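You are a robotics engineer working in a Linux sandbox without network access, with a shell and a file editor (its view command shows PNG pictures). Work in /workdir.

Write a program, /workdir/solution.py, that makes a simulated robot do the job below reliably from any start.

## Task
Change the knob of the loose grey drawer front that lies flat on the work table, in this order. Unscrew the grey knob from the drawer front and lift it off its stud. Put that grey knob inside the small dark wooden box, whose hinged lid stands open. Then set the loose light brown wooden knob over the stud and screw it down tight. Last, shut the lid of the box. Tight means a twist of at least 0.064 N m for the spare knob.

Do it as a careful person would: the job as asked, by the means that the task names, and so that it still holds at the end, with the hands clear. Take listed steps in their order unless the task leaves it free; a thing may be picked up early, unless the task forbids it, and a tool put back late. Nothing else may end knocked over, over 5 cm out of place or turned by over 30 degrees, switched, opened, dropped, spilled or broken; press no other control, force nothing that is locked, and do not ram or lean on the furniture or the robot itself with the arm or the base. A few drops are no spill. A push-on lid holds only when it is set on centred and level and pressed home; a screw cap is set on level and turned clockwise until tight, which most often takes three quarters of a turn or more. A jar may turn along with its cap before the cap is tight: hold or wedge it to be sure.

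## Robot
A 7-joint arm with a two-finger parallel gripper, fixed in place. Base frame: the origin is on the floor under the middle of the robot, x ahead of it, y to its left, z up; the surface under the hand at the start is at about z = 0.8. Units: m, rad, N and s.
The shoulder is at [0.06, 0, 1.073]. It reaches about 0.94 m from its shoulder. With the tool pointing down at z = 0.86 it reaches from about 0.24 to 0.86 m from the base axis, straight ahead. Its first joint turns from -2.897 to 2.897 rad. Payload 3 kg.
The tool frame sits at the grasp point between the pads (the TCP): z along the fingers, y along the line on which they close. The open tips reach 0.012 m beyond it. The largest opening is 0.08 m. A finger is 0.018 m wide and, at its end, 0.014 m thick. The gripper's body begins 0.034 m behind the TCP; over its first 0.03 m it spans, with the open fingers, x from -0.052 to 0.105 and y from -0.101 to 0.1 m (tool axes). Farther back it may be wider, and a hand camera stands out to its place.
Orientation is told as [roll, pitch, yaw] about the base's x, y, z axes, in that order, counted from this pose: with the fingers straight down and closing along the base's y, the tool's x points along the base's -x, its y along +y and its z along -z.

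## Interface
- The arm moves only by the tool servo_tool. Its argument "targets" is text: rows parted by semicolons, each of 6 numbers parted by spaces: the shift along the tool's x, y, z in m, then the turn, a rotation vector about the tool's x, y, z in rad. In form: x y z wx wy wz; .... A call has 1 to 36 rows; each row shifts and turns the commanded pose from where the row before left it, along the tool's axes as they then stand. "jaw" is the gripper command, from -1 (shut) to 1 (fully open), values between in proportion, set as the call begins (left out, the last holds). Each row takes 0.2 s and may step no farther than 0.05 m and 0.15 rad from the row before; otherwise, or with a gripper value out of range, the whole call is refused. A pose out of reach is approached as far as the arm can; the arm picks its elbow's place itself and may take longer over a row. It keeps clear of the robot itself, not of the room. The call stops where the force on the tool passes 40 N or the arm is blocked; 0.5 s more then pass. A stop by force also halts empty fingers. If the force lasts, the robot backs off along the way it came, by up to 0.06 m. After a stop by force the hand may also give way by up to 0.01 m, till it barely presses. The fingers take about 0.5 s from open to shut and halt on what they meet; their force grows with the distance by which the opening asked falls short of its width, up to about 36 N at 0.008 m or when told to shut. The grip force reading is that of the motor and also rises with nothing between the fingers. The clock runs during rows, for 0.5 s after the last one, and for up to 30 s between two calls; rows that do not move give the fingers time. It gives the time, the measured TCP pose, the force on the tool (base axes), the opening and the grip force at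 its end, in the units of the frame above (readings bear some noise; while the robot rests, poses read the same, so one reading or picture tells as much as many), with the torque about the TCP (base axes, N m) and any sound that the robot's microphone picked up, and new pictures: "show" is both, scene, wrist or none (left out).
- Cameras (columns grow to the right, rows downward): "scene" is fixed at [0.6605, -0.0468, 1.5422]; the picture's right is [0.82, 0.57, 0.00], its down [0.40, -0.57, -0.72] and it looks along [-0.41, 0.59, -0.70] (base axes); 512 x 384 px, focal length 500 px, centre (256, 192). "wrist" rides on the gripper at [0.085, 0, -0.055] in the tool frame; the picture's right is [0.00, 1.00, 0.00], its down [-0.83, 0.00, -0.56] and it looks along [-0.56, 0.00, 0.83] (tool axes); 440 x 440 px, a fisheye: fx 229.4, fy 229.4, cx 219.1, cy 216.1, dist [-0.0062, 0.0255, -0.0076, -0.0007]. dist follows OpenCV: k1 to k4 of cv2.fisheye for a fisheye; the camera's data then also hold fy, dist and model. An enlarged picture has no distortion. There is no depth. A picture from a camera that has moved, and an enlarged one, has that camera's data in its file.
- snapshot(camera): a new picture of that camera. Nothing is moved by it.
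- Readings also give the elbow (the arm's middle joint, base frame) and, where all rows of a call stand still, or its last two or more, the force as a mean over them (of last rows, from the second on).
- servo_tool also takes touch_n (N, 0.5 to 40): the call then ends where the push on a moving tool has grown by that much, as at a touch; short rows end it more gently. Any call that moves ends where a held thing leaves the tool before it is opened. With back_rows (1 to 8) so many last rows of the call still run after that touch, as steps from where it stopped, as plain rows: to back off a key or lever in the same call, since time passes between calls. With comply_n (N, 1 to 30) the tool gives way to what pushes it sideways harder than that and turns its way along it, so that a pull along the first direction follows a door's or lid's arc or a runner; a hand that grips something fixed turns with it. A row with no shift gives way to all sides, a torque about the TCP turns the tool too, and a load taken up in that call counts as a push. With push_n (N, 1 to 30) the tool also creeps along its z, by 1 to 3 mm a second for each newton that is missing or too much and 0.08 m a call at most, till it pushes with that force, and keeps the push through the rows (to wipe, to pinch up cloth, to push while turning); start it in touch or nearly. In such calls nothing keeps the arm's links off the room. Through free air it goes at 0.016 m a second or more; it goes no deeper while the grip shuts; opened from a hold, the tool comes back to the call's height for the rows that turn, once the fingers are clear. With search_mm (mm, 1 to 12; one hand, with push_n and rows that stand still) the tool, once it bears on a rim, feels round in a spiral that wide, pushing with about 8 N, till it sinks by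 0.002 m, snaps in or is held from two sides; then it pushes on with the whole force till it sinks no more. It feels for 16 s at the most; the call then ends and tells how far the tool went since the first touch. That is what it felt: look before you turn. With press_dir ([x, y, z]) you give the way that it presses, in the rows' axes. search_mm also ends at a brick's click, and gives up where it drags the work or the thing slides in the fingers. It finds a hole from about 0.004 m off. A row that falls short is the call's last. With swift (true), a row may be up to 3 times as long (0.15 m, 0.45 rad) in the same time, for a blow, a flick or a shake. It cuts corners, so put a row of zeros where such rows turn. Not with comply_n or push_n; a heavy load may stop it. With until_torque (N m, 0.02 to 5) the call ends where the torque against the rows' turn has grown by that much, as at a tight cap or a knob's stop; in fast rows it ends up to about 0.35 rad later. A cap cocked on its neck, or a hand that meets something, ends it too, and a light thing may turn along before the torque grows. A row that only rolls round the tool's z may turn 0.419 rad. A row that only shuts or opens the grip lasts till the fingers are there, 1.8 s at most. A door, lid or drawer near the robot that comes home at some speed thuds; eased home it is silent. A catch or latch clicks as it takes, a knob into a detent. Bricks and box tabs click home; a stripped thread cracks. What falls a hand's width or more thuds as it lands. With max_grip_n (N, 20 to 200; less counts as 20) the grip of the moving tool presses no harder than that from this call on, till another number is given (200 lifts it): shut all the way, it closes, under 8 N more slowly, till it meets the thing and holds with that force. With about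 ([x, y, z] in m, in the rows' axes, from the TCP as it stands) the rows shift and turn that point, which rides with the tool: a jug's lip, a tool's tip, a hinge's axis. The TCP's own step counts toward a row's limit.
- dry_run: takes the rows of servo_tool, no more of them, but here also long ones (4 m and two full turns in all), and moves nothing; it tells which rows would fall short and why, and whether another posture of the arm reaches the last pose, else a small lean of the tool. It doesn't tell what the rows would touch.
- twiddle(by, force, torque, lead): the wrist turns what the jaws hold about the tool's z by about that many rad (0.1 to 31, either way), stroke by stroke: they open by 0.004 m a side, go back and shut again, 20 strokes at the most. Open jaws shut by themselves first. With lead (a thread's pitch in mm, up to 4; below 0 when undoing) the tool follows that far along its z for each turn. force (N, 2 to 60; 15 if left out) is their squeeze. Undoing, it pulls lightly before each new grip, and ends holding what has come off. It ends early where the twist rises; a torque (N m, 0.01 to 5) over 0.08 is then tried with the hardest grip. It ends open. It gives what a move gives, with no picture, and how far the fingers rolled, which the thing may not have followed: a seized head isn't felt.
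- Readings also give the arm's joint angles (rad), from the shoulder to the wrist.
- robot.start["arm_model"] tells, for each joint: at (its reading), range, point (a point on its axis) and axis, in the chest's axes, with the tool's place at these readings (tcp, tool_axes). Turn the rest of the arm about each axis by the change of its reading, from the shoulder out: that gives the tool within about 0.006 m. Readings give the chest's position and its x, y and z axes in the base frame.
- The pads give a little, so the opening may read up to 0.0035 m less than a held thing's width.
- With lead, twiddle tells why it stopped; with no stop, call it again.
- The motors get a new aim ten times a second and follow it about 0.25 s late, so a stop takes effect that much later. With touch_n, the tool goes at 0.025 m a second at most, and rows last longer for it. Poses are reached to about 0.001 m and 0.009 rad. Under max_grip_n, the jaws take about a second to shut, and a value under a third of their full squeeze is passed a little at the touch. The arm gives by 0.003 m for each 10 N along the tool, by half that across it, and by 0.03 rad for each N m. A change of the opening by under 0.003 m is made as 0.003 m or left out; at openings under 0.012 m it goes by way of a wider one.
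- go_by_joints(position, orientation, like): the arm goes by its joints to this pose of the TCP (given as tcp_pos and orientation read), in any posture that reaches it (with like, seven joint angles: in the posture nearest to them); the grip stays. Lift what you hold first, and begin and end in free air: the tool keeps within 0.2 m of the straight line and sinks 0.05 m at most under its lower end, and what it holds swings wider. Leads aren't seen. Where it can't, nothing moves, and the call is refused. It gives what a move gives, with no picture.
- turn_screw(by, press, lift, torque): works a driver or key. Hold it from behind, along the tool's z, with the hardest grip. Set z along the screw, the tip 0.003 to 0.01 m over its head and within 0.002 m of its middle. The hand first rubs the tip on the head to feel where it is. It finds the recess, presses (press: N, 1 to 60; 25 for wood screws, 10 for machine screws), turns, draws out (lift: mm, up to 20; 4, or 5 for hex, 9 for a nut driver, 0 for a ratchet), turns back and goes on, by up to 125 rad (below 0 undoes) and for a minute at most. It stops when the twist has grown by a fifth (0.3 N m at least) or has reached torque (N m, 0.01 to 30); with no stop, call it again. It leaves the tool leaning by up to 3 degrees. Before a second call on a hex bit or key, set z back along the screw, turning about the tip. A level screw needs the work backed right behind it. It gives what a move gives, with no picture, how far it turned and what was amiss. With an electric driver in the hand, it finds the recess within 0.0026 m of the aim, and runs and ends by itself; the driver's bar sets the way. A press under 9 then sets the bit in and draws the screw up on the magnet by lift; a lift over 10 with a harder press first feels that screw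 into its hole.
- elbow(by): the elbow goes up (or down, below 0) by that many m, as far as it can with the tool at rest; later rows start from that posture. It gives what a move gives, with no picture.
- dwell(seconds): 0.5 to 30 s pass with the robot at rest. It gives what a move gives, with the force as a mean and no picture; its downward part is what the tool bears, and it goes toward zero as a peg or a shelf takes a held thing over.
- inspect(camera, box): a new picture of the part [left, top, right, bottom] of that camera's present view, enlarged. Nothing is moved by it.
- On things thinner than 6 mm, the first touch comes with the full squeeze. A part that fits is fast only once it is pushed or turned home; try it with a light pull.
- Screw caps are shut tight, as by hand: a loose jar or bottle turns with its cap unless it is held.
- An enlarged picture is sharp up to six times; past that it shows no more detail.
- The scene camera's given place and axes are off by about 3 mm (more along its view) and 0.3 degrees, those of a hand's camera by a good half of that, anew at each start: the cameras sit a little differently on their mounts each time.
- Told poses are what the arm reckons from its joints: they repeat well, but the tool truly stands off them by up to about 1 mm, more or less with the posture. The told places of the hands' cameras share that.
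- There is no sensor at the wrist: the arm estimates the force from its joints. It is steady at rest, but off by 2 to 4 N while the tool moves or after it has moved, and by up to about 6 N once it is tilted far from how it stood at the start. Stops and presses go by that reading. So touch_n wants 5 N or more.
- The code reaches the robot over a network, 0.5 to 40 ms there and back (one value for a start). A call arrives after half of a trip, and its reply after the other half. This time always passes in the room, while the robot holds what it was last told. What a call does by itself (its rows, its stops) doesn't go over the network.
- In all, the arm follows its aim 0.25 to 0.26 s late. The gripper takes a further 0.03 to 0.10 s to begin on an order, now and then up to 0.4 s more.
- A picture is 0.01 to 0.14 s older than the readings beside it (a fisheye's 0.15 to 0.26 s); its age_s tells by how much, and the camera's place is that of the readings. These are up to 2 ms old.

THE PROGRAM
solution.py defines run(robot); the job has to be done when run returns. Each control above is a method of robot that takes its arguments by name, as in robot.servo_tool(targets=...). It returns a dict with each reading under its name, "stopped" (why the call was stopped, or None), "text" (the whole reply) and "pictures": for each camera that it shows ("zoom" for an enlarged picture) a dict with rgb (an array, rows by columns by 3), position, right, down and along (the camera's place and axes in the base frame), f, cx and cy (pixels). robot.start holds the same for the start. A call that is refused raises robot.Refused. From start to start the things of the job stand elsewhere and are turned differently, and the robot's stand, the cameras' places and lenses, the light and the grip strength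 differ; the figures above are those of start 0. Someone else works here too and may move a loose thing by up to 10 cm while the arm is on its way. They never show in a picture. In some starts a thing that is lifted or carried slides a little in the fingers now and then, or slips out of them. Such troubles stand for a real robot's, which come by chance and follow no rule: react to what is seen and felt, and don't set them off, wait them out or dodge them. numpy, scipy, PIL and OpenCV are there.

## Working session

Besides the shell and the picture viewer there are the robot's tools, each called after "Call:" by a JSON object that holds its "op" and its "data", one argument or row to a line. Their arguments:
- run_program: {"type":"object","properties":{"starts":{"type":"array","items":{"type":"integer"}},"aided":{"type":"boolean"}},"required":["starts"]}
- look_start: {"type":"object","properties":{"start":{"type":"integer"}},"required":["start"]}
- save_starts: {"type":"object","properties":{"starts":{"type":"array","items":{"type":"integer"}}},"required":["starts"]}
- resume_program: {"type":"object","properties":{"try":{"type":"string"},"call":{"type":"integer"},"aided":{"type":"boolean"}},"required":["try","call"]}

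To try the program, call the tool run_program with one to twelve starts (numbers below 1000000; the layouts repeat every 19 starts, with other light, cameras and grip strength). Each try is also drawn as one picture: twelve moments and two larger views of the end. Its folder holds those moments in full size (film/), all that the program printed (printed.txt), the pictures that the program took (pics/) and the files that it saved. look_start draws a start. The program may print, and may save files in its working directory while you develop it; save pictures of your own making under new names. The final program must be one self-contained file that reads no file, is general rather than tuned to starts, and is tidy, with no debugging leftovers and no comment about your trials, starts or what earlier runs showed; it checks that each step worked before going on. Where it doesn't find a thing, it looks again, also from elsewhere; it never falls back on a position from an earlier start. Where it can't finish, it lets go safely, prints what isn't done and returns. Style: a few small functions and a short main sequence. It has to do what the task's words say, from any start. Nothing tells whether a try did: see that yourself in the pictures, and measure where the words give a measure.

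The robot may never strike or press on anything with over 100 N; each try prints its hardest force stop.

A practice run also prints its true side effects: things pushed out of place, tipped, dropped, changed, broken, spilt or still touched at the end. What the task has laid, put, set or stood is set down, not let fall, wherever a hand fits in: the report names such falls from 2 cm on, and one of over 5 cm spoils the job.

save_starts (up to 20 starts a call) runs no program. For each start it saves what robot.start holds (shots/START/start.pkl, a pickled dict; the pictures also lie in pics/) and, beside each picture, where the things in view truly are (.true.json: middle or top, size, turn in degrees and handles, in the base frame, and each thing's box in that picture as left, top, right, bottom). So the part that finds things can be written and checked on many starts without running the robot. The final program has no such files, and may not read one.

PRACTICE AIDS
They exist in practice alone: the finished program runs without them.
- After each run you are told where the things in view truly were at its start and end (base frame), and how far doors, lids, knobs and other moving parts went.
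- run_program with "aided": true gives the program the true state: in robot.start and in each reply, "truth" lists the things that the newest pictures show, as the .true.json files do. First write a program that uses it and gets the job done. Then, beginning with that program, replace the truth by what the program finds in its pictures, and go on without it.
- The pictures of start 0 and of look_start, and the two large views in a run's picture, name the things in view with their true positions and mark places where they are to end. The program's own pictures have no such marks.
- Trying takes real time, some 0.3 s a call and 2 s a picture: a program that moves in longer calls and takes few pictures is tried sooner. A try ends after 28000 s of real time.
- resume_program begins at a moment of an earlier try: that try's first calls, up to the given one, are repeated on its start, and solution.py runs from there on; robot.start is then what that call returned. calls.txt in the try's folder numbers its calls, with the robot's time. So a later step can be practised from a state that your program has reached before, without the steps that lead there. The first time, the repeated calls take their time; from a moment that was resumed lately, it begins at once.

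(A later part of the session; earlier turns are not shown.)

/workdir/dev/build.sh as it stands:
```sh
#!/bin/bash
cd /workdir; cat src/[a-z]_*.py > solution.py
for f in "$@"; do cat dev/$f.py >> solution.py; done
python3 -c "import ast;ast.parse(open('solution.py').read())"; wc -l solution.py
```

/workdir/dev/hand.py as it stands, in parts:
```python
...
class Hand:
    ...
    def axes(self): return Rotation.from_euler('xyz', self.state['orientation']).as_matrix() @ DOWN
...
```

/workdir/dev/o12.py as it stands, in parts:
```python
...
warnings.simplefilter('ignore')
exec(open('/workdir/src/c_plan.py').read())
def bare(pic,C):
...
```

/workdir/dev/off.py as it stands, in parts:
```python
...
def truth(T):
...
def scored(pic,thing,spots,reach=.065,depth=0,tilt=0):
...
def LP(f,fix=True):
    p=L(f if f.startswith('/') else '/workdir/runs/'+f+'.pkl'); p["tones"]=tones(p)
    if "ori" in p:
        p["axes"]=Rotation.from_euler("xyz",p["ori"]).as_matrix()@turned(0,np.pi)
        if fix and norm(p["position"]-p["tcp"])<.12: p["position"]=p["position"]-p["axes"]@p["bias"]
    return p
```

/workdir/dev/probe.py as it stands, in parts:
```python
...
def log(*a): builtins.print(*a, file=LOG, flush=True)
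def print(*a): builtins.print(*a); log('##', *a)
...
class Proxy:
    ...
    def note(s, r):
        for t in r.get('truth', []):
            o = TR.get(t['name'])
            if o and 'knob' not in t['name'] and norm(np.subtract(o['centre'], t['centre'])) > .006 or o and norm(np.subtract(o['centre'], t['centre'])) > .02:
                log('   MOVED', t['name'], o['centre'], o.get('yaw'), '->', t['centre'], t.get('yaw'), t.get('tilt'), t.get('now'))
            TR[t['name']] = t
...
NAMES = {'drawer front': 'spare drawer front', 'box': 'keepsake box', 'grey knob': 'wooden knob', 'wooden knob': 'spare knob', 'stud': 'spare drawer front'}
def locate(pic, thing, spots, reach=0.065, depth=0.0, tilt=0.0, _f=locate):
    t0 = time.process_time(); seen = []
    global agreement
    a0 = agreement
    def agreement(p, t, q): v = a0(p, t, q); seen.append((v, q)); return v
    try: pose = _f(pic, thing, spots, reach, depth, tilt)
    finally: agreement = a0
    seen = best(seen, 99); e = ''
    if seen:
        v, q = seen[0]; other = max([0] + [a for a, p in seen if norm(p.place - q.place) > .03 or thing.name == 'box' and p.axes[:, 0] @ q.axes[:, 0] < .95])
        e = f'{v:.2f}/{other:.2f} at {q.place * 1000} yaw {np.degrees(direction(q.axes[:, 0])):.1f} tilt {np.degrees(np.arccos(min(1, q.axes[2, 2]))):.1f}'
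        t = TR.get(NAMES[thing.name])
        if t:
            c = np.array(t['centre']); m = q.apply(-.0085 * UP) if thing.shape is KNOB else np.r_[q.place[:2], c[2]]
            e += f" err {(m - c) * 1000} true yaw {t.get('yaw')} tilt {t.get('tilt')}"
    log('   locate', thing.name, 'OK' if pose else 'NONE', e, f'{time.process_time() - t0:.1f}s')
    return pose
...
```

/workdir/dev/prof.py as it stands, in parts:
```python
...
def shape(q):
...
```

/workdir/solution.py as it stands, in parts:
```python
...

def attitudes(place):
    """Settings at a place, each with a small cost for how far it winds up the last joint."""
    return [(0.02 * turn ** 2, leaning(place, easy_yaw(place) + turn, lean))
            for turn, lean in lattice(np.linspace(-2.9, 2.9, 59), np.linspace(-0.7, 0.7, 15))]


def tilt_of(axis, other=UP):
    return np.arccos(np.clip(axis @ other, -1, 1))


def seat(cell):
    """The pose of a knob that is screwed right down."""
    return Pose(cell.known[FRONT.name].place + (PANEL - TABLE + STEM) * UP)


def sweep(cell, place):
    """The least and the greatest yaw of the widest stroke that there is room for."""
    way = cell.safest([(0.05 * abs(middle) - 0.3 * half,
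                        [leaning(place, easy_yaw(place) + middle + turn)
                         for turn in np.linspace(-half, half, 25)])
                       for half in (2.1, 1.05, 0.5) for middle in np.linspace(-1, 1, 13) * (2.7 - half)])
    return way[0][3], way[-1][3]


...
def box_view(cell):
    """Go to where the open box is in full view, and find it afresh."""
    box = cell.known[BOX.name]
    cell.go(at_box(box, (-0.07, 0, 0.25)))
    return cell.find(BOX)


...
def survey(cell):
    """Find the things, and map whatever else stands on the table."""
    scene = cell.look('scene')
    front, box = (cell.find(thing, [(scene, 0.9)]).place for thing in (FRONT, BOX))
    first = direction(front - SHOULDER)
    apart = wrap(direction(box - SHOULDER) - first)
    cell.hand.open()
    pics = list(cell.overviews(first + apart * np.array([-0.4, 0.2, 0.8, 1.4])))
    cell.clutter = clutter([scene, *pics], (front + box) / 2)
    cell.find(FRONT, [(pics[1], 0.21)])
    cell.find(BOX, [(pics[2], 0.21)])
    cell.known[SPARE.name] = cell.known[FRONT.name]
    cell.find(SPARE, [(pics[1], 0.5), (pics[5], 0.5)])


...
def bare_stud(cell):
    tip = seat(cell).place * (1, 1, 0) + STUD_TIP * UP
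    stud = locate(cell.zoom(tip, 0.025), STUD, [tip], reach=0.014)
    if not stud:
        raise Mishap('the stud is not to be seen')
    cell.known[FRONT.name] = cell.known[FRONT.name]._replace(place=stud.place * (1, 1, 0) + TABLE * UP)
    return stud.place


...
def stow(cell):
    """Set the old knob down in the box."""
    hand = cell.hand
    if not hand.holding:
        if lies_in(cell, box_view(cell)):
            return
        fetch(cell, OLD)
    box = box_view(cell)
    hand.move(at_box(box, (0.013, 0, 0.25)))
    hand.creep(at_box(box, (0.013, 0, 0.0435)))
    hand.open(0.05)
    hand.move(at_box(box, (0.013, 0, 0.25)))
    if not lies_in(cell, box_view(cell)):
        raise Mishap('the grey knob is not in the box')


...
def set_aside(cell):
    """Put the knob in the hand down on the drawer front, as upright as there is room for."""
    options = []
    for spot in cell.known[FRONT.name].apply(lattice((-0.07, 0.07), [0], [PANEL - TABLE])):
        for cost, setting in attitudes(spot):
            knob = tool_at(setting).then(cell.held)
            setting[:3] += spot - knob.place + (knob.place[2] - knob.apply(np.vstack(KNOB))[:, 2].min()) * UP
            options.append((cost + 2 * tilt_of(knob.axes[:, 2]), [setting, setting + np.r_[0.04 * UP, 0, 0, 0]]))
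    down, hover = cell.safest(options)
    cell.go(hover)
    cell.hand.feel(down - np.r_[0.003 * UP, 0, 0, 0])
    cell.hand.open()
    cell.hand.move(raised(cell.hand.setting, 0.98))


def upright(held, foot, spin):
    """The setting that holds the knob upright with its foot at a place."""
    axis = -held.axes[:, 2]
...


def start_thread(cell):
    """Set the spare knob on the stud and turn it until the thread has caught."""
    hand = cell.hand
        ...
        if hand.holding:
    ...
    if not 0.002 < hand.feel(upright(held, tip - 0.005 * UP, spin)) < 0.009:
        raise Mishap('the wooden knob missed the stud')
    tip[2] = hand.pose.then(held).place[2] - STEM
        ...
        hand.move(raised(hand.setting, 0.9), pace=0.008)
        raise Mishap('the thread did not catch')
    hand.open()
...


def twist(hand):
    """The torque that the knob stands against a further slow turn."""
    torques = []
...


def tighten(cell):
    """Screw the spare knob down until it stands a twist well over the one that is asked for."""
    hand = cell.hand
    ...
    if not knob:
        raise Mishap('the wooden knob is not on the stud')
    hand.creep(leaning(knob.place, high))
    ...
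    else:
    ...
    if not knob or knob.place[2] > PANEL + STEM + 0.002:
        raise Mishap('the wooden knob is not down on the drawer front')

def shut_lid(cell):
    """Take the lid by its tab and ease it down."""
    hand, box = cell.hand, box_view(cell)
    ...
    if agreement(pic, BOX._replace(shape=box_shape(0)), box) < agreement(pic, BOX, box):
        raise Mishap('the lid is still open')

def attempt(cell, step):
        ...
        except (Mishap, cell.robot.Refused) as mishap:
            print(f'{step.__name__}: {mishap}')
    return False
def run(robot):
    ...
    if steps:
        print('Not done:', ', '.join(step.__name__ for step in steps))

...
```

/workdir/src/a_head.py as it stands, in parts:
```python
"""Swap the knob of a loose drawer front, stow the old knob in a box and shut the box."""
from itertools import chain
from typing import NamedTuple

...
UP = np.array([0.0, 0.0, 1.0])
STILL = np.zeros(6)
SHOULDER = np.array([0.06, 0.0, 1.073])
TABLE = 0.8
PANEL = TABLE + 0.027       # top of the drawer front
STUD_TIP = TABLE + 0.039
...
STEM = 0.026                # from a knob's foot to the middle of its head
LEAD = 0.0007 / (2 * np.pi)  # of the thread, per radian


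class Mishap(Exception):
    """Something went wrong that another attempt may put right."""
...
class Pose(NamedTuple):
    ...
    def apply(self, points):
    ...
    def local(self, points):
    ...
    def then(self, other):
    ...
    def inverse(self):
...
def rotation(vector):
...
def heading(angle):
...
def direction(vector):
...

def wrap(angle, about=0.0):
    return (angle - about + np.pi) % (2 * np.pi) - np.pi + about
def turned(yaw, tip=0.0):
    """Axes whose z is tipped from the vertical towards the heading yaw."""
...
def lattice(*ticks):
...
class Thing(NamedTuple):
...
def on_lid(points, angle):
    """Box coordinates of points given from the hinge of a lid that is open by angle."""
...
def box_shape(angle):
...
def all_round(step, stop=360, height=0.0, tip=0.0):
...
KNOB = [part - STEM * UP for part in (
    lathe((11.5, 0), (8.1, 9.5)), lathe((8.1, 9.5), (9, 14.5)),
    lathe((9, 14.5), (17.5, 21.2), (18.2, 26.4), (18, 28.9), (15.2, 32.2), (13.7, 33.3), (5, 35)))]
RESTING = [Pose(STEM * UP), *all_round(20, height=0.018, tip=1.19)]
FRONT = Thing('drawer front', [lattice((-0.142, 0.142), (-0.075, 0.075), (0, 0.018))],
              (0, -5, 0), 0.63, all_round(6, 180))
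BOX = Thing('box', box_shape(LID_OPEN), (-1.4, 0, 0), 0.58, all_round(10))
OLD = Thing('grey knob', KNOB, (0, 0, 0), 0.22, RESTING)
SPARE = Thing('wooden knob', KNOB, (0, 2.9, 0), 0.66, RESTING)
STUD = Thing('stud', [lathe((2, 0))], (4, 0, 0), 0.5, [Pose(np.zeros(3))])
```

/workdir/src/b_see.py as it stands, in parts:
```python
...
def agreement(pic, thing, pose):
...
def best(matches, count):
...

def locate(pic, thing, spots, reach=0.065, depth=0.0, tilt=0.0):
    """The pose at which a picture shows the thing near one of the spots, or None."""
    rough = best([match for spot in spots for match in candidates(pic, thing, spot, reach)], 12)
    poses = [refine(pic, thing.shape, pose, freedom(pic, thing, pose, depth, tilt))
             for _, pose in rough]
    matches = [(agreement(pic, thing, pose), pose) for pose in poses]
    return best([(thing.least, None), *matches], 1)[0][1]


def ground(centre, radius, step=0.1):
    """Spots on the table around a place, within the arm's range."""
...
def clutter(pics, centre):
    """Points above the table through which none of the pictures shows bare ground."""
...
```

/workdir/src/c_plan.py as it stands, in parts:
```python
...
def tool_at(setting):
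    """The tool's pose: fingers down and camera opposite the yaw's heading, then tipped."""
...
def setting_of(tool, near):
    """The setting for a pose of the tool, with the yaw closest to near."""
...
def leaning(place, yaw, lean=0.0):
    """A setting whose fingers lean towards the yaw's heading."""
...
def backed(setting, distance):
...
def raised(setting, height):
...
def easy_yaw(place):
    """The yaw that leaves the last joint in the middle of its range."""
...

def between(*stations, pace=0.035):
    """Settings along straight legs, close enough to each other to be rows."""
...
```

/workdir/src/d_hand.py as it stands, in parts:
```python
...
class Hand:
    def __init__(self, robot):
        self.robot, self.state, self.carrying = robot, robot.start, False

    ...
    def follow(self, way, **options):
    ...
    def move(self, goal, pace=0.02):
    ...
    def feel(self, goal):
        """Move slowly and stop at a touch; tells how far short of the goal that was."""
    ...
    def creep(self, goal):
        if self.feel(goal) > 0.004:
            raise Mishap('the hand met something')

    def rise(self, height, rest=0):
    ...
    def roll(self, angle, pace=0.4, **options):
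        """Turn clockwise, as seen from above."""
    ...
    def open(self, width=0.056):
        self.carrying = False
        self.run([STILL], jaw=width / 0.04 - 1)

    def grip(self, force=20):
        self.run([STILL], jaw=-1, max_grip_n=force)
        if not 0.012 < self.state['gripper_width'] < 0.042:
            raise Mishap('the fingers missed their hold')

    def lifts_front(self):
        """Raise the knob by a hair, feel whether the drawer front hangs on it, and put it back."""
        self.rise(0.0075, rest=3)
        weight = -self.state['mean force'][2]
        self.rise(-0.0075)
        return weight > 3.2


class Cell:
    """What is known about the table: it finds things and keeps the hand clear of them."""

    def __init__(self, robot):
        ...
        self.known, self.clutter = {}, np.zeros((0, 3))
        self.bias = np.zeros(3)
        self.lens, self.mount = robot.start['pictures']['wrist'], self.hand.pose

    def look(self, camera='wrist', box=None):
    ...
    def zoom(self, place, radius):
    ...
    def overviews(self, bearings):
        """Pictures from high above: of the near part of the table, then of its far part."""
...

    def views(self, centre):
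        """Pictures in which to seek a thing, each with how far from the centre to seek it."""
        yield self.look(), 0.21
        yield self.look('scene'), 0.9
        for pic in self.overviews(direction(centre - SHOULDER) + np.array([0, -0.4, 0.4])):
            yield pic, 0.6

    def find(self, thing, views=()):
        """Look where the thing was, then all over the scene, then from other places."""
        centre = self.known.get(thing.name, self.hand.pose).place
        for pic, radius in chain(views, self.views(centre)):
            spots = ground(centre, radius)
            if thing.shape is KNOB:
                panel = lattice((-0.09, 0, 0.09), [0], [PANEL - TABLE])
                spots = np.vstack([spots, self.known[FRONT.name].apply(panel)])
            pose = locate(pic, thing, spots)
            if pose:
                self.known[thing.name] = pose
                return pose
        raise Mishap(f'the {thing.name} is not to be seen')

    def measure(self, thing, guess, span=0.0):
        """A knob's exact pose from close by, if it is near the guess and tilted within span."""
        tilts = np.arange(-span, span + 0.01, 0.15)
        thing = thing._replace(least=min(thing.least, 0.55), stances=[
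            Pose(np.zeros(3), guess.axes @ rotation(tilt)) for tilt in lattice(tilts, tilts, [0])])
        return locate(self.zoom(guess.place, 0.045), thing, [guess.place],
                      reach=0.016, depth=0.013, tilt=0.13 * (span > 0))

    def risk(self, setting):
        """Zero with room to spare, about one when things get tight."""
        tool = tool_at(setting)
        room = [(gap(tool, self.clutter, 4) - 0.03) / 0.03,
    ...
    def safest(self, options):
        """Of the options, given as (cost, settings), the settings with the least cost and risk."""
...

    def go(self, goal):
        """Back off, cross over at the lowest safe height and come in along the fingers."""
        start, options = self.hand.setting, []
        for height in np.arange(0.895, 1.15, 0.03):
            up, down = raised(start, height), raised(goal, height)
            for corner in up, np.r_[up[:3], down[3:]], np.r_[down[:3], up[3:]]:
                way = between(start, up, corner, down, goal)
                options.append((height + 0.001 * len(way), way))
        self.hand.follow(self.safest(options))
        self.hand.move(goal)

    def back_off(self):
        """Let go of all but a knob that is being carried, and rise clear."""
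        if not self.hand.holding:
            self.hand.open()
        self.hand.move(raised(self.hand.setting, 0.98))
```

View /tmp/a.png

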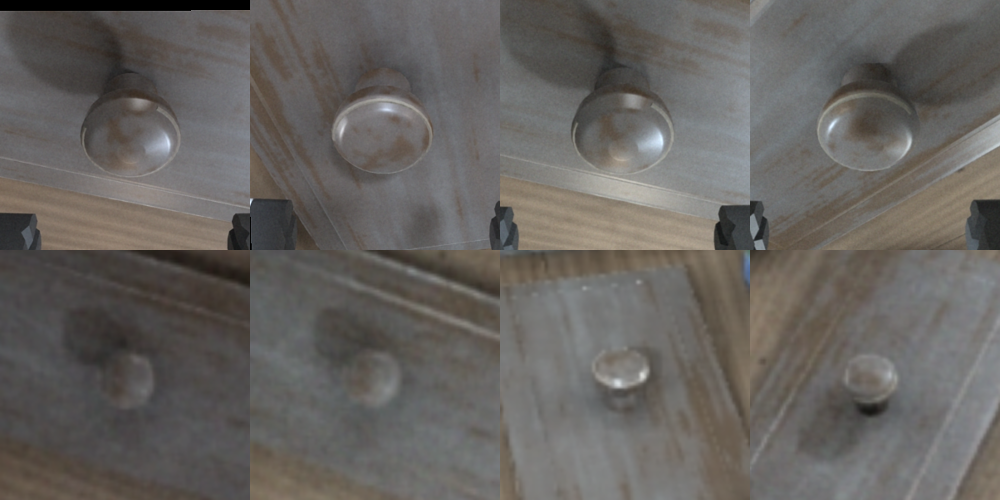

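```bash
cd /workdir; mkdir -p old; cp -r src old/src015; python3 - <<'E'
import re
def sub(f,a,b):
    s=open(f).read(); assert s.count(a)==1,(f,a,s.count(a)); open(f,'w').write(s.replace(a,b))
f='src/a_head.py'
sub(f,"from itertools import chain\n","from contextlib import suppress\nfrom itertools import chain\n")
sub(f,"LEAD = 0.0007 / (2 * np.pi)  # of the thread, per radian\n","LEAD = 0.0007 / (2 * np.pi)  # of the thread, per radian\nPRESS = 0.002               # how far the hand bears down on a knob, to keep the front still\n")
sub(f,"""def wrap(angle""","""def tilt_of(axis, other=UP):
    return np.arccos(np.clip(axis @ other, -1, 1))


def at_height(place, height):
    return np.r_[place[:2], height]


def wrap(angle""")
sub(f,"RESTING = [Pose(STEM * UP), *all_round(20, height=0.018, tip=1.19)]","RESTING = [Pose(STEM * UP), Pose(0.009 * UP, turned(0, np.pi)),\n           *all_round(20, height=0.018, tip=1.2), *all_round(20, height=0.018, tip=1.55)]")
sub(f,"OLD = Thing('grey knob', KNOB, (0, 0, 0), 0.22, RESTING)","OLD = Thing('grey knob', KNOB, (0, -5, 0), 0.5, RESTING)\nOLD_ON_FRONT = OLD._replace(colour=(0, 0, 0), least=0.22)\nOLD_IN_BOX = OLD._replace(colour=(2, 0, 0))")
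f='src/b_see.py'
sub(f,'''def locate(pic, thing, spots, reach=0.065, depth=0.0, tilt=0.0):
    """The pose at which a picture shows the thing near one of the spots, or None."""
''','''def sightings(pic, thing, spots, reach=0.065, depth=0.0, tilt=0.0):
    """The poses at which a picture seems to show the thing near the spots, the best first."""
''')
sub(f,'''    matches = [(agreement(pic, thing, pose), pose) for pose in poses]
    return best([(thing.least, None), *matches], 1)[0][1]
''','''    matches = best([(agreement(pic, thing, pose), pose) for pose in poses], 12)
    return [pose for score, pose in matches if score > thing.least]


def locate(pic, thing, spot, **limits):
    """The pose at which a picture shows the thing near a spot, or None."""
    return next(iter(sightings(pic, thing, [spot], **limits)), None)
''')
f='src/c_plan.py'
sub(f,'''def between(''','''def attitudes(place):
    """Settings at a place, each with a small cost for how far it winds up the last joint."""
    return [(0.02 * turn ** 2, leaning(place, easy_yaw(place) + turn, lean))
            for turn, lean in lattice(np.linspace(-2.9, 2.9, 59), np.linspace(-0.7, 0.7, 15))]


def at_box(box, point):
    """A setting at a point in box coordinates, with the hand's back towards the lid."""
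    return leaning(box.apply(point), wrap(direction(-box.axes[:, 0]), easy_yaw(box.place)))


def between(''')
f='src/d_hand.py'
s=open(f).read()
a=s.index('    def lifts_front'); b=s.index('class Cell')
s=s[:a]+'''    def lifts_front(self):
        """Raise the knob a little, and put it back if the drawer front is felt to hang on it."""
        for step, total in (0.0075, 0.0075), (0.025, 0.0325):
            self.rise(step, rest=3)
            if self.state['mean force'][2] < -3.2:
                self.rise(-total)
                return True
        return False


'''+s[b:]
s=s.replace('''    def grip(self, force=20):
        self.run([STILL], jaw=-1, max_grip_n=force)
        if not 0.012 < self.state['gripper_width'] < 0.042:''','''    def grip(self, force=20):
        self.run([STILL], jaw=-1, max_grip_n=force)
        if not 0.012 < self.state['gripper_width'] < 0.045:''')
s=s.replace('''        self.bias = np.zeros(3)
''','''        self.bias = np.zeros(3)         # of the hand camera's told place, in tool axes
        self.height = PANEL + STEM      # of the head of the knob that is on the stud
        self.held = None                # the pose of a fetched knob, in tool axes
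''')
a=s.index('    def views(self'); b=s.index('    def risk(')
s=s[:a]+'''    def views(self, centre):
        """Pictures in which to seek a thing, each with the spots at which to seek it."""
        yield self.look(), ground(centre, 0.21)
        yield self.look('scene'), ground(centre, 0.9)
        for pic in self.overviews(direction(centre - SHOULDER) + np.array([0, -0.4, 0.4])):
            yield pic, ground(centre, 0.6)

    def close_views(self, centre):
        """Like views, but enlarged and from low down: over the centre, then all round it."""
        for aside in (0, *(0.15 * heading(angle) for angle in np.arange(6) * np.pi / 3)):
            spot = at_height(centre + aside, TABLE)
            self.go(self.safest([(cost + norm(setting[4:]), [backed(setting, 0.25)])
                                 for cost, setting in attitudes(spot)])[0])
            yield self.zoom(spot, 0.16), ground(spot, 0.11)

    def find(self, thing, views=()):
        """Look where the thing was, then all over the scene, then from other places."""
        for pic, spots in chain(views, self.views(self.known.get(thing.name, self.hand.pose).place)):
            for pose in sightings(pic, thing, spots):
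                self.known[thing.name] = pose
                return pose
        raise Mishap(f'the {thing.name} is not to be seen')

    def measure(self, thing, guess, span=0.0):
        """A knob's exact pose from close by, if it is near the guess and tilted within span."""
        tilts = np.arange(-span, span + 0.01, 0.15)
        thing = thing._replace(least=0.55, stances=[
            Pose(np.zeros(3), guess.axes @ rotation(tilt)) for tilt in lattice(tilts, tilts, [0])])
        return locate(self.zoom(guess.place, 0.045), thing, guess.place,
                      reach=0.016, depth=0.013, tilt=0.13 * (span > 0))

'''+s[b:]
a=s.index('    def go(self')
s=s[:a]+'''    def go(self, goal):
        """Back off, cross over at the lowest safe height and come in along the fingers.

        A knob is carried round what is in the way rather than over it.
        """
        start, options = self.hand.setting, []
        across = np.r_[heading(direction(goal - start) + np.pi / 2), 0, 0, 0]
        for height, aside in lattice(np.arange(0.895, 1.15, 0.03),
                                     np.linspace(-0.24, 0.24, 7) if self.hand.holding else [0]):
            up, down = raised(start, height), raised(goal, height)
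            out, back = up + aside * across, down + aside * across
            for corner in out, np.r_[out[:3], back[3:]], np.r_[back[:3], out[3:]]:
                way = between(start, up, out, corner, back, down, goal)
                options.append((height + 0.001 * len(way) + 0.2 * abs(aside), way))
        self.hand.follow(self.safest(options))
        self.hand.move(goal)

    def back_off(self):
        """Let go of all but a knob that is being carried, and rise clear."""
        hand = self.hand
        if hand.carrying:
            self.known[hand.carrying.name] = hand.pose
        if not hand.holding:
            hand.open()
        hand.move(raised(hand.setting, 0.92 if hand.holding else 1.02))
'''
s=s.replace("self.robot, self.state, self.carrying = robot, robot.start, False","self.robot, self.state, self.carrying = robot, robot.start, None").replace("        self.carrying = False\n","        self.carrying = None\n")
open(f,'w').write(s)
E
cat > src/e_steps.py <<'E'
# At the stud

def over_stud(cell, height):
    return at_height(cell.known[FRONT.name].place, height)


def sweep(cell):
    """The least and the greatest yaw of the widest stroke that there is room for."""
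    place = over_stud(cell, PANEL + STEM)
    way = cell.safest([(0.05 * abs(middle) - 0.3 * half,
                        [leaning(place, easy_yaw(place) + middle + turn)
                         for turn in np.linspace(-half, half, 25)])
                       for half in (2.1, 1.05, 0.5)
                       for middle in np.linspace(-1, 1, 13) * (2.7 - half)])
    return way[0][3], way[-1][3]


def bare_stud(cell):
    """The tip of the stud, or None if it is not to be seen from where the hand is."""
    tip = over_stud(cell, STUD_TIP)
    stud = locate(cell.zoom(tip, 0.025), STUD, tip, reach=0.014)
    return stud.place if stud else None


def stud_is_bare(cell, yaw):
    """Find the drawer front afresh, then hover over its stud and look."""
    cell.go(leaning(over_stud(cell, 1.0), yaw))
    cell.find(FRONT)
    cell.go(leaning(over_stud(cell, 0.905), yaw))
    return bare_stud(cell) is not None


def strokes(cell, start, end):
    """Grip the knob on the stud again and again, each time giving the angle to roll by."""
    hand = cell.hand
    hand.creep(leaning(over_stud(cell, cell.height), start))
    for _ in range(int(150 / abs(start - end))):
        hand.grip()
        hand.rise(-PRESS)
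        yield start - end
        angle = start - hand.setting[3]
        cell.height = PANEL + STEM + np.clip(cell.height - PANEL - STEM - LEAD * angle, 0, 0.011)
        hand.open()
        hand.rise(cell.height - hand.pose.place[2])
        hand.roll(-angle)
    raise Mishap('the knob turns without end')


def twist(hand):
    """The torque that the knob stands against a further slow turn."""
    hand.rise(-PRESS)
    torques = []
    for _ in range(5):
        hand.roll(0.03, pace=0.02)
        torques.append(hand.state['torque'][2])
    return np.mean(torques[1:])


# At the box

def box_view(cell):
    """Go to where the open box is in full view, and find it afresh."""
    cell.go(at_box(cell.known[BOX.name], (-0.07, 0, 0.25)))
    return cell.find(BOX)


def bring_to_box(cell):
    """Carry the knob low to the box's opening if the box has stayed put, else look from above."""
    box = cell.known[BOX.name]
    stayed = BOX._replace(stances=[Pose(np.zeros(3), box.axes)])
    if locate(cell.look('scene'), stayed, box.place, reach=0.01):
        cell.go(at_box(box, (0.03, 0, 0.135)))
        body = stayed._replace(shape=BOX.shape[:1], least=0.45)
        box = locate(cell.look(), body, box.place, reach=0.01)
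        if box:
            return box
    box = box_view(cell)
    cell.go(at_box(box, (0.03, 0, 0.135)))
    return box


def lies_in_box(cell):
    box = box_view(cell)
    return locate(cell.zoom(box.place, 0.09), OLD_IN_BOX, box.place + 0.008 * UP, reach=0.05)


def lid_is_shut(cell):
    box = cell.known[BOX.name]
    cell.go(at_box(box, (-0.07, 0, 0.25)))
    pic, shut = cell.look(), BOX._replace(shape=box_shape(0))
    return agreement(pic, shut, box) > max(agreement(pic, BOX, box), 0.5)


# Loose knobs

def knob_sightings(cell, thing):
    """Where a knob may be, on the table or on the drawer front, and how it looks there."""
    centre = cell.known[thing.name].place
    front = cell.known[FRONT.name].apply(lattice((-0.09, 0, 0.09), [0], [PANEL - TABLE]))
    for pic, table in chain(cell.close_views(centre), cell.views(centre)):
        for looks, spots in (thing, table), (OLD_ON_FRONT if thing is OLD else thing, front):
            yield from ((looks, pose) for pose in sightings(pic, looks, spots))


def ground_under(knob):
    return knob.apply(np.vstack(KNOB))[:, 2].min()


def hold_on(knob):
    """Where to grasp a knob: by its head, with the fingertips clear of the ground."""
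    return at_height(knob.place, max(knob.place[2] + 0.001, ground_under(knob) + 0.018))


def best_grasp(cell, knob):
    """A grasp across the knob's axis, and as nearly along it as there is room for."""
    options = []
    for cost, setting in attitudes(hold_on(knob)):
        axis = knob.axes[:, 2] @ tool_at(setting).axes
        options.append((cost + 30 * axis[1] ** 2 + 0.5 * tilt_of(-axis),
                        [setting, backed(setting, 0.06)]))
    return cell.safest(options)[0]


def close_in(cell, thing):
    """Hover over each sighting until a close look bears one out; gives the knob and a grasp."""
    tried = []
    for looks, knob in knob_sightings(cell, thing):
        if any(norm(knob.place - place) < 0.025 for place in tried):
            continue
        tried.append(knob.place)
        level = at_height(knob.place, TABLE if ground_under(knob) < TABLE + 0.013 else PANEL)
        for last in False, False, True:
            grasp, guess = best_grasp(cell, knob), knob
            if cell.risk(grasp) > 6:
                break
            cell.go(backed(grasp, 0.06))
            knob = locate(cell.zoom(guess.place, 0.055), looks, level,
                          reach=0.025, depth=0.008, tilt=0.15)
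            if not knob:
                break
            if last or tilt_of(knob.axes[:, 2], guess.axes[:, 2]) < 0.3:
                return knob, np.r_[hold_on(knob), grasp[3:]]
    raise Mishap(f'the {thing.name} is not to be seen')


def fetch(cell, thing):
    hand = cell.hand
    knob, grasp = close_in(cell, thing)
    cell.known[thing.name] = knob
    hand.move(backed(grasp, 0.04))
    hand.creep(grasp)
    hand.grip(30)
    hand.carrying, cell.held = thing, hand.pose.inverse().then(knob)
    hand.move(backed(grasp, 0.05), pace=0.012)


def set_aside(cell):
    """Put the knob in the hand down on the drawer front, as upright as there is room for."""
    hand, options = cell.hand, []
    for spot in cell.known[FRONT.name].apply(lattice((-0.07, 0.07), [0], [PANEL - TABLE])):
        for cost, setting in attitudes(spot):
            knob = tool_at(setting).then(cell.held)
            setting[:3] += spot - at_height(knob.place, ground_under(knob))
            options.append((cost + 2 * tilt_of(knob.axes[:, 2]),
                            [setting, setting + np.r_[0.04 * UP, 0, 0, 0]]))
    down, hover = cell.safest(options)
    cell.go(hover)
    hand.feel(down - np.r_[0.006 * UP, 0, 0, 0])
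    cell.known[hand.carrying.name] = hand.pose
    hand.open()
    hand.move(backed(hand.setting, 0.06))


def sits_well(cell):
    """Measure how the spare knob sits in the fingers; True if it can go on the stud like that."""
    hand = cell.hand
    knob = cell.measure(SPARE, hand.pose.then(cell.held), 0.45)
    if knob:
        cell.held = hand.pose.inverse().then(knob)
    return knob and tilt_of(cell.held.axes[:, 2], -UP) < 0.35


def upright(held, foot, spin):
    """The setting that holds the knob upright with its foot at a place."""
    axis = -held.axes[:, 2]
    level = Pose(held.place, rotation(np.cross(UP, axis) / np.sinc(tilt_of(axis) / np.pi)))
    return setting_of(Pose(foot + STEM * UP, turned(spin, np.pi)).then(level.inverse()), spin)


# The job

def survey(cell):
    """Find the things, and map whatever else stands on the table."""
    scene = cell.look('scene')
    everywhere = [(scene, ground(cell.hand.pose.place, 0.9))]
    front, box = (cell.find(thing, everywhere).place for thing in (FRONT, BOX))
    first = direction(front - SHOULDER)
    apart = wrap(direction(box - SHOULDER) - first)
    cell.hand.open()
    pics = list(cell.overviews(first + apart * np.array([-0.4, 0.2, 0.8, 1.4])))
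    cell.clutter = clutter([scene, *pics], (front + box) / 2)
    cell.known[SPARE.name] = cell.find(FRONT, [(pics[1], ground(front, 0.21))])
    cell.find(BOX, [(pics[2], ground(box, 0.21))])
    cell.find(SPARE, [(pic, ground(front, 0.5)) for pic in (pics[1], pics[5])])


def unscrew(cell):
    """Turn the old knob until it lifts off alone."""
    hand = cell.hand
    low, high = sweep(cell)
    if not stud_is_bare(cell, low):
        for angle in strokes(cell, low, high):
            hand.roll(angle)
            cell.known[OLD.name] = hand.pose
            if not hand.lifts_front():
                break
        hand.carrying, cell.held = OLD, Pose(np.zeros(3), turned(0, np.pi))


def stow(cell):
    """Set the old knob down in the box."""
    hand = cell.hand
    if not hand.holding:
        if lies_in_box(cell):
            return
        fetch(cell, OLD)
    box = bring_to_box(cell)
    hand.move(at_box(box, (0.013, 0, 0.135)))
    if hand.feel(at_box(box, (0.013, 0, 0.0435))) > 0.015:
        raise Mishap('the hand met something')
    cell.known[OLD.name] = hand.pose
    hand.open(0.05)
    hand.move(at_box(box, (0.013, 0, 0.25)))
    if not lies_in_box(cell):
        raise Mishap('the grey knob is not in the box')


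def calibrate(cell):
    """Learn how the hand camera sits on its mount by viewing the stud from four places."""
    hand, terms, seen = cell.hand, [], []
    if not stud_is_bare(cell, sweep(cell)[1]):
        raise Mishap('the stud is not bare')
    hover = over_stud(cell, 0.885)
    tours = [(0.01 * abs(turn), [leaning(hover + aside * heading(yaw), yaw)
                                 for yaw in easy_yaw(hover) + turn + np.array([1.2, -1.2])
                                 for aside in (0, 0.06)]) for turn in np.linspace(-1.5, 1.5, 11)]
    for setting in cell.safest(tours):
        cell.go(setting)
        tip = bare_stud(cell)
        if tip is None:
            raise Mishap('the stud is not to be seen')
        ray = tip - hand.pose.apply(cell.mount.local(cell.lens['position']))
        terms.extend(np.c_[np.eye(2), np.c_[np.eye(2), -ray[:2] / ray[2]] @ hand.pose.axes])
        seen.extend(tip[:2])
    solved = np.linalg.lstsq(terms, seen, rcond=None)[0]
    if np.abs(terms @ solved - seen).max() > 0.0012:
        raise Mishap('the views of the stud disagree')
    cell.bias += solved[2:]


def start_thread(cell):
    """Set the spare knob on the stud and turn it until the thread has caught."""
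    hand = cell.hand
    if not hand.holding:
        fetch(cell, SPARE)
    if not sits_well(cell):
        set_aside(cell)
        raise Mishap('the wooden knob has to be taken anew')
    tip, turn = over_stud(cell, STUD_TIP), np.linspace(0, -2, 19)
    spins = easy_yaw(tip) + np.linspace(-0.6, 2.6, 17)
    spin = cell.safest([(0.02 * (spin - spins[8]) ** 2,
                         [upright(cell.held, tip, yaw) for yaw in spin + turn])
                        for spin in spins])[0][3]
    cell.go(upright(cell.held, tip + 0.025 * UP, spin))
    tip = bare_stud(cell)
    if tip is None or not sits_well(cell):
        raise Mishap('the stud or the wooden knob has moved')
    for height in 0.005, 0.004:
        hand.move(upright(cell.held, tip + height * UP, spin), pace=0.008)
    if not 0.002 < hand.feel(upright(cell.held, tip - 0.005 * UP, spin)) < 0.009:
        raise Mishap('the wooden knob missed the stud')
    tip[2] = hand.pose.then(cell.held).place[2] - STEM
    hand.follow([upright(cell.held, tip - PRESS * UP, yaw) for yaw in spin + turn])
    if not (hand.lifts_front() and hand.lifts_front()):
        raise Mishap('the thread did not catch')
    hand.open()
    hand.move(backed(hand.setting, 0.04))


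def knob_on_stud(cell, yaw):
    """Hover over the stud and measure the spare knob on it; gives the height of its head."""
    cell.go(leaning(over_stud(cell, 0.905), yaw))
    knob = cell.measure(SPARE, Pose(over_stud(cell, PANEL + STEM + 0.005)))
    if not knob:
        raise Mishap('the wooden knob is not on the stud')
    cell.known[FRONT.name] = cell.known[FRONT.name]._replace(place=at_height(knob.place, TABLE))
    return knob.place[2]


def screw_on(cell):
    """Screw the spare knob down until it stands a twist well over the one that is asked for."""
    hand = cell.hand
    if hand.holding or stud_is_bare(cell, np.mean(sweep(cell))):
        start_thread(cell)
    low, high = sweep(cell)
    cell.height = knob_on_stud(cell, high)
    for angle in strokes(cell, high, low):
        if hand.roll(angle, pace=0.28, until_torque=0.2) and twist(hand) > 0.16:
            break
    hand.open()
    if knob_on_stud(cell, hand.setting[3]) > PANEL + STEM + 0.003:
        raise Mishap('the wooden knob is not down on the drawer front')


def shut_lid(cell):
    """Take the lid by its tab and ease it down."""
    if lid_is_shut(cell):
        return
    if not lies_in_box(cell):
        stow(cell)
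    hand, box = cell.hand, cell.known[BOX.name]
    arc = [at_box(box, on_lid((0.112, 0, 0.0065), angle) + 0.006 * UP)
           for angle in np.radians(np.r_[np.linspace(100, 10, 24), np.linspace(10, -1, 34)])]
    cell.go(backed(arc[0], 0.04))
    hand.creep(arc[0])
    hand.grip()
    hand.follow(arc[:24])
    hand.follow(arc[24:], touch_n=6)
    hand.open()
    if not lid_is_shut(cell):
        raise Mishap('the lid is still open')


def attempt(cell, step):
    """Do a step, backing off and starting over after each mishap; True if it got done."""
    for _ in range(12):
        try:
            step(cell)
            return True
        except (Mishap, cell.robot.Refused) as mishap:
            print(f'{step.__name__}: {mishap}')
            with suppress(Mishap, cell.robot.Refused):
                cell.back_off()
                if cell.hand.holding:
                    cell.find(FRONT)
    return False


def let_go(cell):
    if cell.hand.holding:
        set_aside(cell)
    cell.back_off()


def run(robot):
    cell = Cell(robot)
    steps = [survey, unscrew, stow, calibrate, screw_on, shut_lid]
    while steps and attempt(cell, steps[0]):
        steps.pop(0)
    if steps:
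        attempt(cell, let_go)
        print('Not done:', ', '.join(step.__name__ for step in steps))
E
python3 - <<'E'
s=open('/workdir/dev/probe.py').read()
s=s.replace("            if o and 'knob' not in t['name'] and","            if 'chip' in t['name']: continue\n            if o and 'knob' not in t['name'] and")
s=s.replace("def locate(pic, thing, spots, reach=0.065, depth=0.0, tilt=0.0, _f=locate):","def sightings(pic, thing, spots, reach=0.065, depth=0.0, tilt=0.0, _f=sightings):")
s=s.replace("log('   locate', thing.name,","log('   locate', thing.name, thing.colour if thing.name == 'grey knob' else '',")
open('/workdir/dev/probe.py','w').write(s)
E
dev/build.sh probe
cat > dev/o20.py <<'E'
exec(open('/workdir/dev/off.py').read())
for r,ps in (('015_start0',(10,11,12,13,14)),('015_start6',(10,11,12,13,14))):
  for k in ps:
    p=LP(f'{r}/p{k}'); o=truth(p['truth']); tip=at_height(o['front'].place,STUD_TIP)
    print(r,k,[round(s,2) for s,_ in scored(p,STUD,[tip],.014)][:1],p['rgb'].shape,p['tcp'])
E
python3 dev/o20.py
```

```text
1049 solution.py
015_start0 10 [0.39] (440, 440, 3) [0.2506, 0.5794, 0.9028]
015_start0 11 [0.19] (440, 440, 3) [0.2498, 0.5793, 0.9038]
015_start0 12 [0.31] (440, 440, 3) [0.2501, 0.5787, 0.9035]
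015_start0 13 [0.27] (440, 440, 3) [0.2492, 0.5839, 0.9037]
015_start0 14 [0.96] (440, 440, 3) [0.2499, 0.5829, 0.8983]
015_start6 10 [0.26] (440, 440, 3) [0.2486, 0.6547, 0.9031]
015_start6 11 [0.2] (440, 440, 3) [0.2496, 0.6544, 0.9029]
015_start6 12 [0.32] (440, 440, 3) [0.2494, 0.654, 0.9035]
015_start6 13 [0.29] (440, 440, 3) [0.2514, 0.6525, 0.9033]
015_start6 14 [0.97] (440, 440, 3) [0.2506, 0.6523, 0.8984]
```

```bash
cd /workdir; sed -i "s/(4, 0, 0), 0.5, /(4, 0, 0), 0.65, /" src/a_head.py; dev/build.sh probe
```

```text
1049 solution.py
```

Call:
{"op": "run_program", "data": {
  "starts": [6,4],
  "aided": true
}}

```text
start 6: the program ran to its end; ended at 2170 s after 846 calls; force stops 0; side effects: knob tipped; picture: runs/016_start6/film.png
truly, at the start (base frame, m): spare drawer front middle [0.251, 0.654, 0.82], turned 135.0 degrees; wooden knob middle [0.251, 0.654, 0.845], turned 135.0 degrees; keepsake box middle [0.528, 0.564, 0.837], turned 101.0 degrees; keepsake box lid middle [0.463, 0.552, 0.925], turned to 100.0 degrees (shut 0.0, open 100.0)
truly, at the end (base frame, m): spare drawer front middle [0.252, 0.652, 0.82], turned 135.0 degrees; wooden knob middle [0.539, 0.569, 0.825], turned -144.0 degrees; keepsake box middle [0.528, 0.564, 0.837], turned 101.0 degrees; keepsake box lid middle [0.463, 0.552, 0.925], turned to 100.0 degrees (shut 0.0, open 100.0); linen spray bottle trigger middle [0.495, 0.777, 0.98], turned to -0.0 degrees (shut 0.0, open 20.0); desk fan vanes middle [0.406, 0.964, 1.065], turned to 0.0 degrees (shut 0.0, open 180.0); surface cleaner bottle trigger middle [0.589, 0.844, 1.025], turned to -0.0 degrees (shut 0.0, open 20.0); linen spray bottle middle [0.516, 0.799, 0.912], turned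 45.0 degrees; desk fan middle [0.435, 0.993, 0.999], turned -45.0 degrees
truly, parts that move: keepsake box lid turns from 0 (shut) to 100 (open) degrees: 100 at the start, 100 to 100 on the way, 100 at the end; linen spray bottle trigger turns from 0 (shut) to 20 (open) degrees: -0 at the start, -0 to -0 on the way, -0 at the end; desk fan vanes turns from 0 (shut) to 180 (open) degrees: 0 at the start, 0 to 0 on the way, 0 at the end; surface cleaner bottle trigger turns from 0 (shut) to 20 (open) degrees: -0 at the start, -0 to -0 on the way, -0 at the end; desk fan speed dial turns from 0 (shut) to 120 (open) degrees: 0 at the start, 0 to 0 on the way, 0 at the end
screw_on: stopped in row 8: the held thing left the tool; the commanded pose is now the measured one
screw_on: the wooden knob is not to be seen
screw_on: the wooden knob is not to be seen
screw_on: the wooden knob is not to be seen
screw_on: the wooden knob is not to be seen
screw_on: the wooden knob is not to be seen
screw_on: the wooden knob is not to be seen
screw_on: the wooden knob is not to be seen
screw_on: the wooden knob is not to be seen
screw_on: the wooden knob is not to be seen
screw_on: the wooden knob is not to be seen
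screw_on: the wooden knob is not to be seen
Not done: screw_on, shut_lid

start 4: the program ran to its end; ended at 820 s after 482 calls; force stops 0; side effects: none; picture: runs/016_start4/film.png
truly, at the start (base frame, m): spare drawer front middle [0.322, 0.654, 0.82], turned 135.0 degrees; wooden knob middle [0.322, 0.654, 0.845], turned 135.0 degrees; keepsake box middle [0.443, 0.409, 0.837], turned -111.0 degrees; keepsake box lid middle [0.505, 0.386, 0.925], turned to 100.0 degrees (shut 0.0, open 100.0)
truly, at the end (base frame, m): spare drawer front middle [0.318, 0.659, 0.82], turned 131.0 degrees; wooden knob middle [0.429, 0.413, 0.825], turned 14.0 degrees; keepsake box middle [0.442, 0.409, 0.837], turned -110.0 degrees; keepsake box lid middle [0.442, 0.409, 0.882], turned to -0.0 degrees (shut 0.0, open 100.0); wood chip middle [0.589, 0.303, 0.802], turned 62.0 degrees; sanding block middle [0.764, 0.424, 0.815], turned 140.0 degrees; pine offcut middle [0.732, 0.237, 0.809], turned 135.0 degrees; spare knob middle [0.318, 0.659, 0.845], turned 133.0 degrees; sander switch middle [0.871, 0.308, 0.879], slid to 0.0 (shut 0.0, open 0.014); paint brush middle [0.732, 0.633, 0.808], turned 133.0 degrees
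truly, parts that move: keepsake box lid turns from 0 (shut) to 100 (open) degrees: 100 at the start, -0 to 100 on the way, -0 at the end; linen spray bottle trigger turns from 0 (shut) to 20 (open) degrees: -0 at the start, -0 to -0 on the way, -0 at the end; sander switch slides from 0 (shut) to 14 (open) mm: 0 at the start, 0 to 0 on the way, 0 at the end; surface cleaner bottle trigger turns from 0 (shut) to 20 (open) degrees: -0 at the start, -0 to -0 on the way, -0 at the end; desk fan vanes turns from 0 (shut) to 180 (open) degrees: 0 at the start, 0 to 0 on the way, 0 at the end; desk fan speed dial turns from 0 (shut) to 120 (open) degrees: 0 at the start, 0 to 0 on the way, 0 at the end
```

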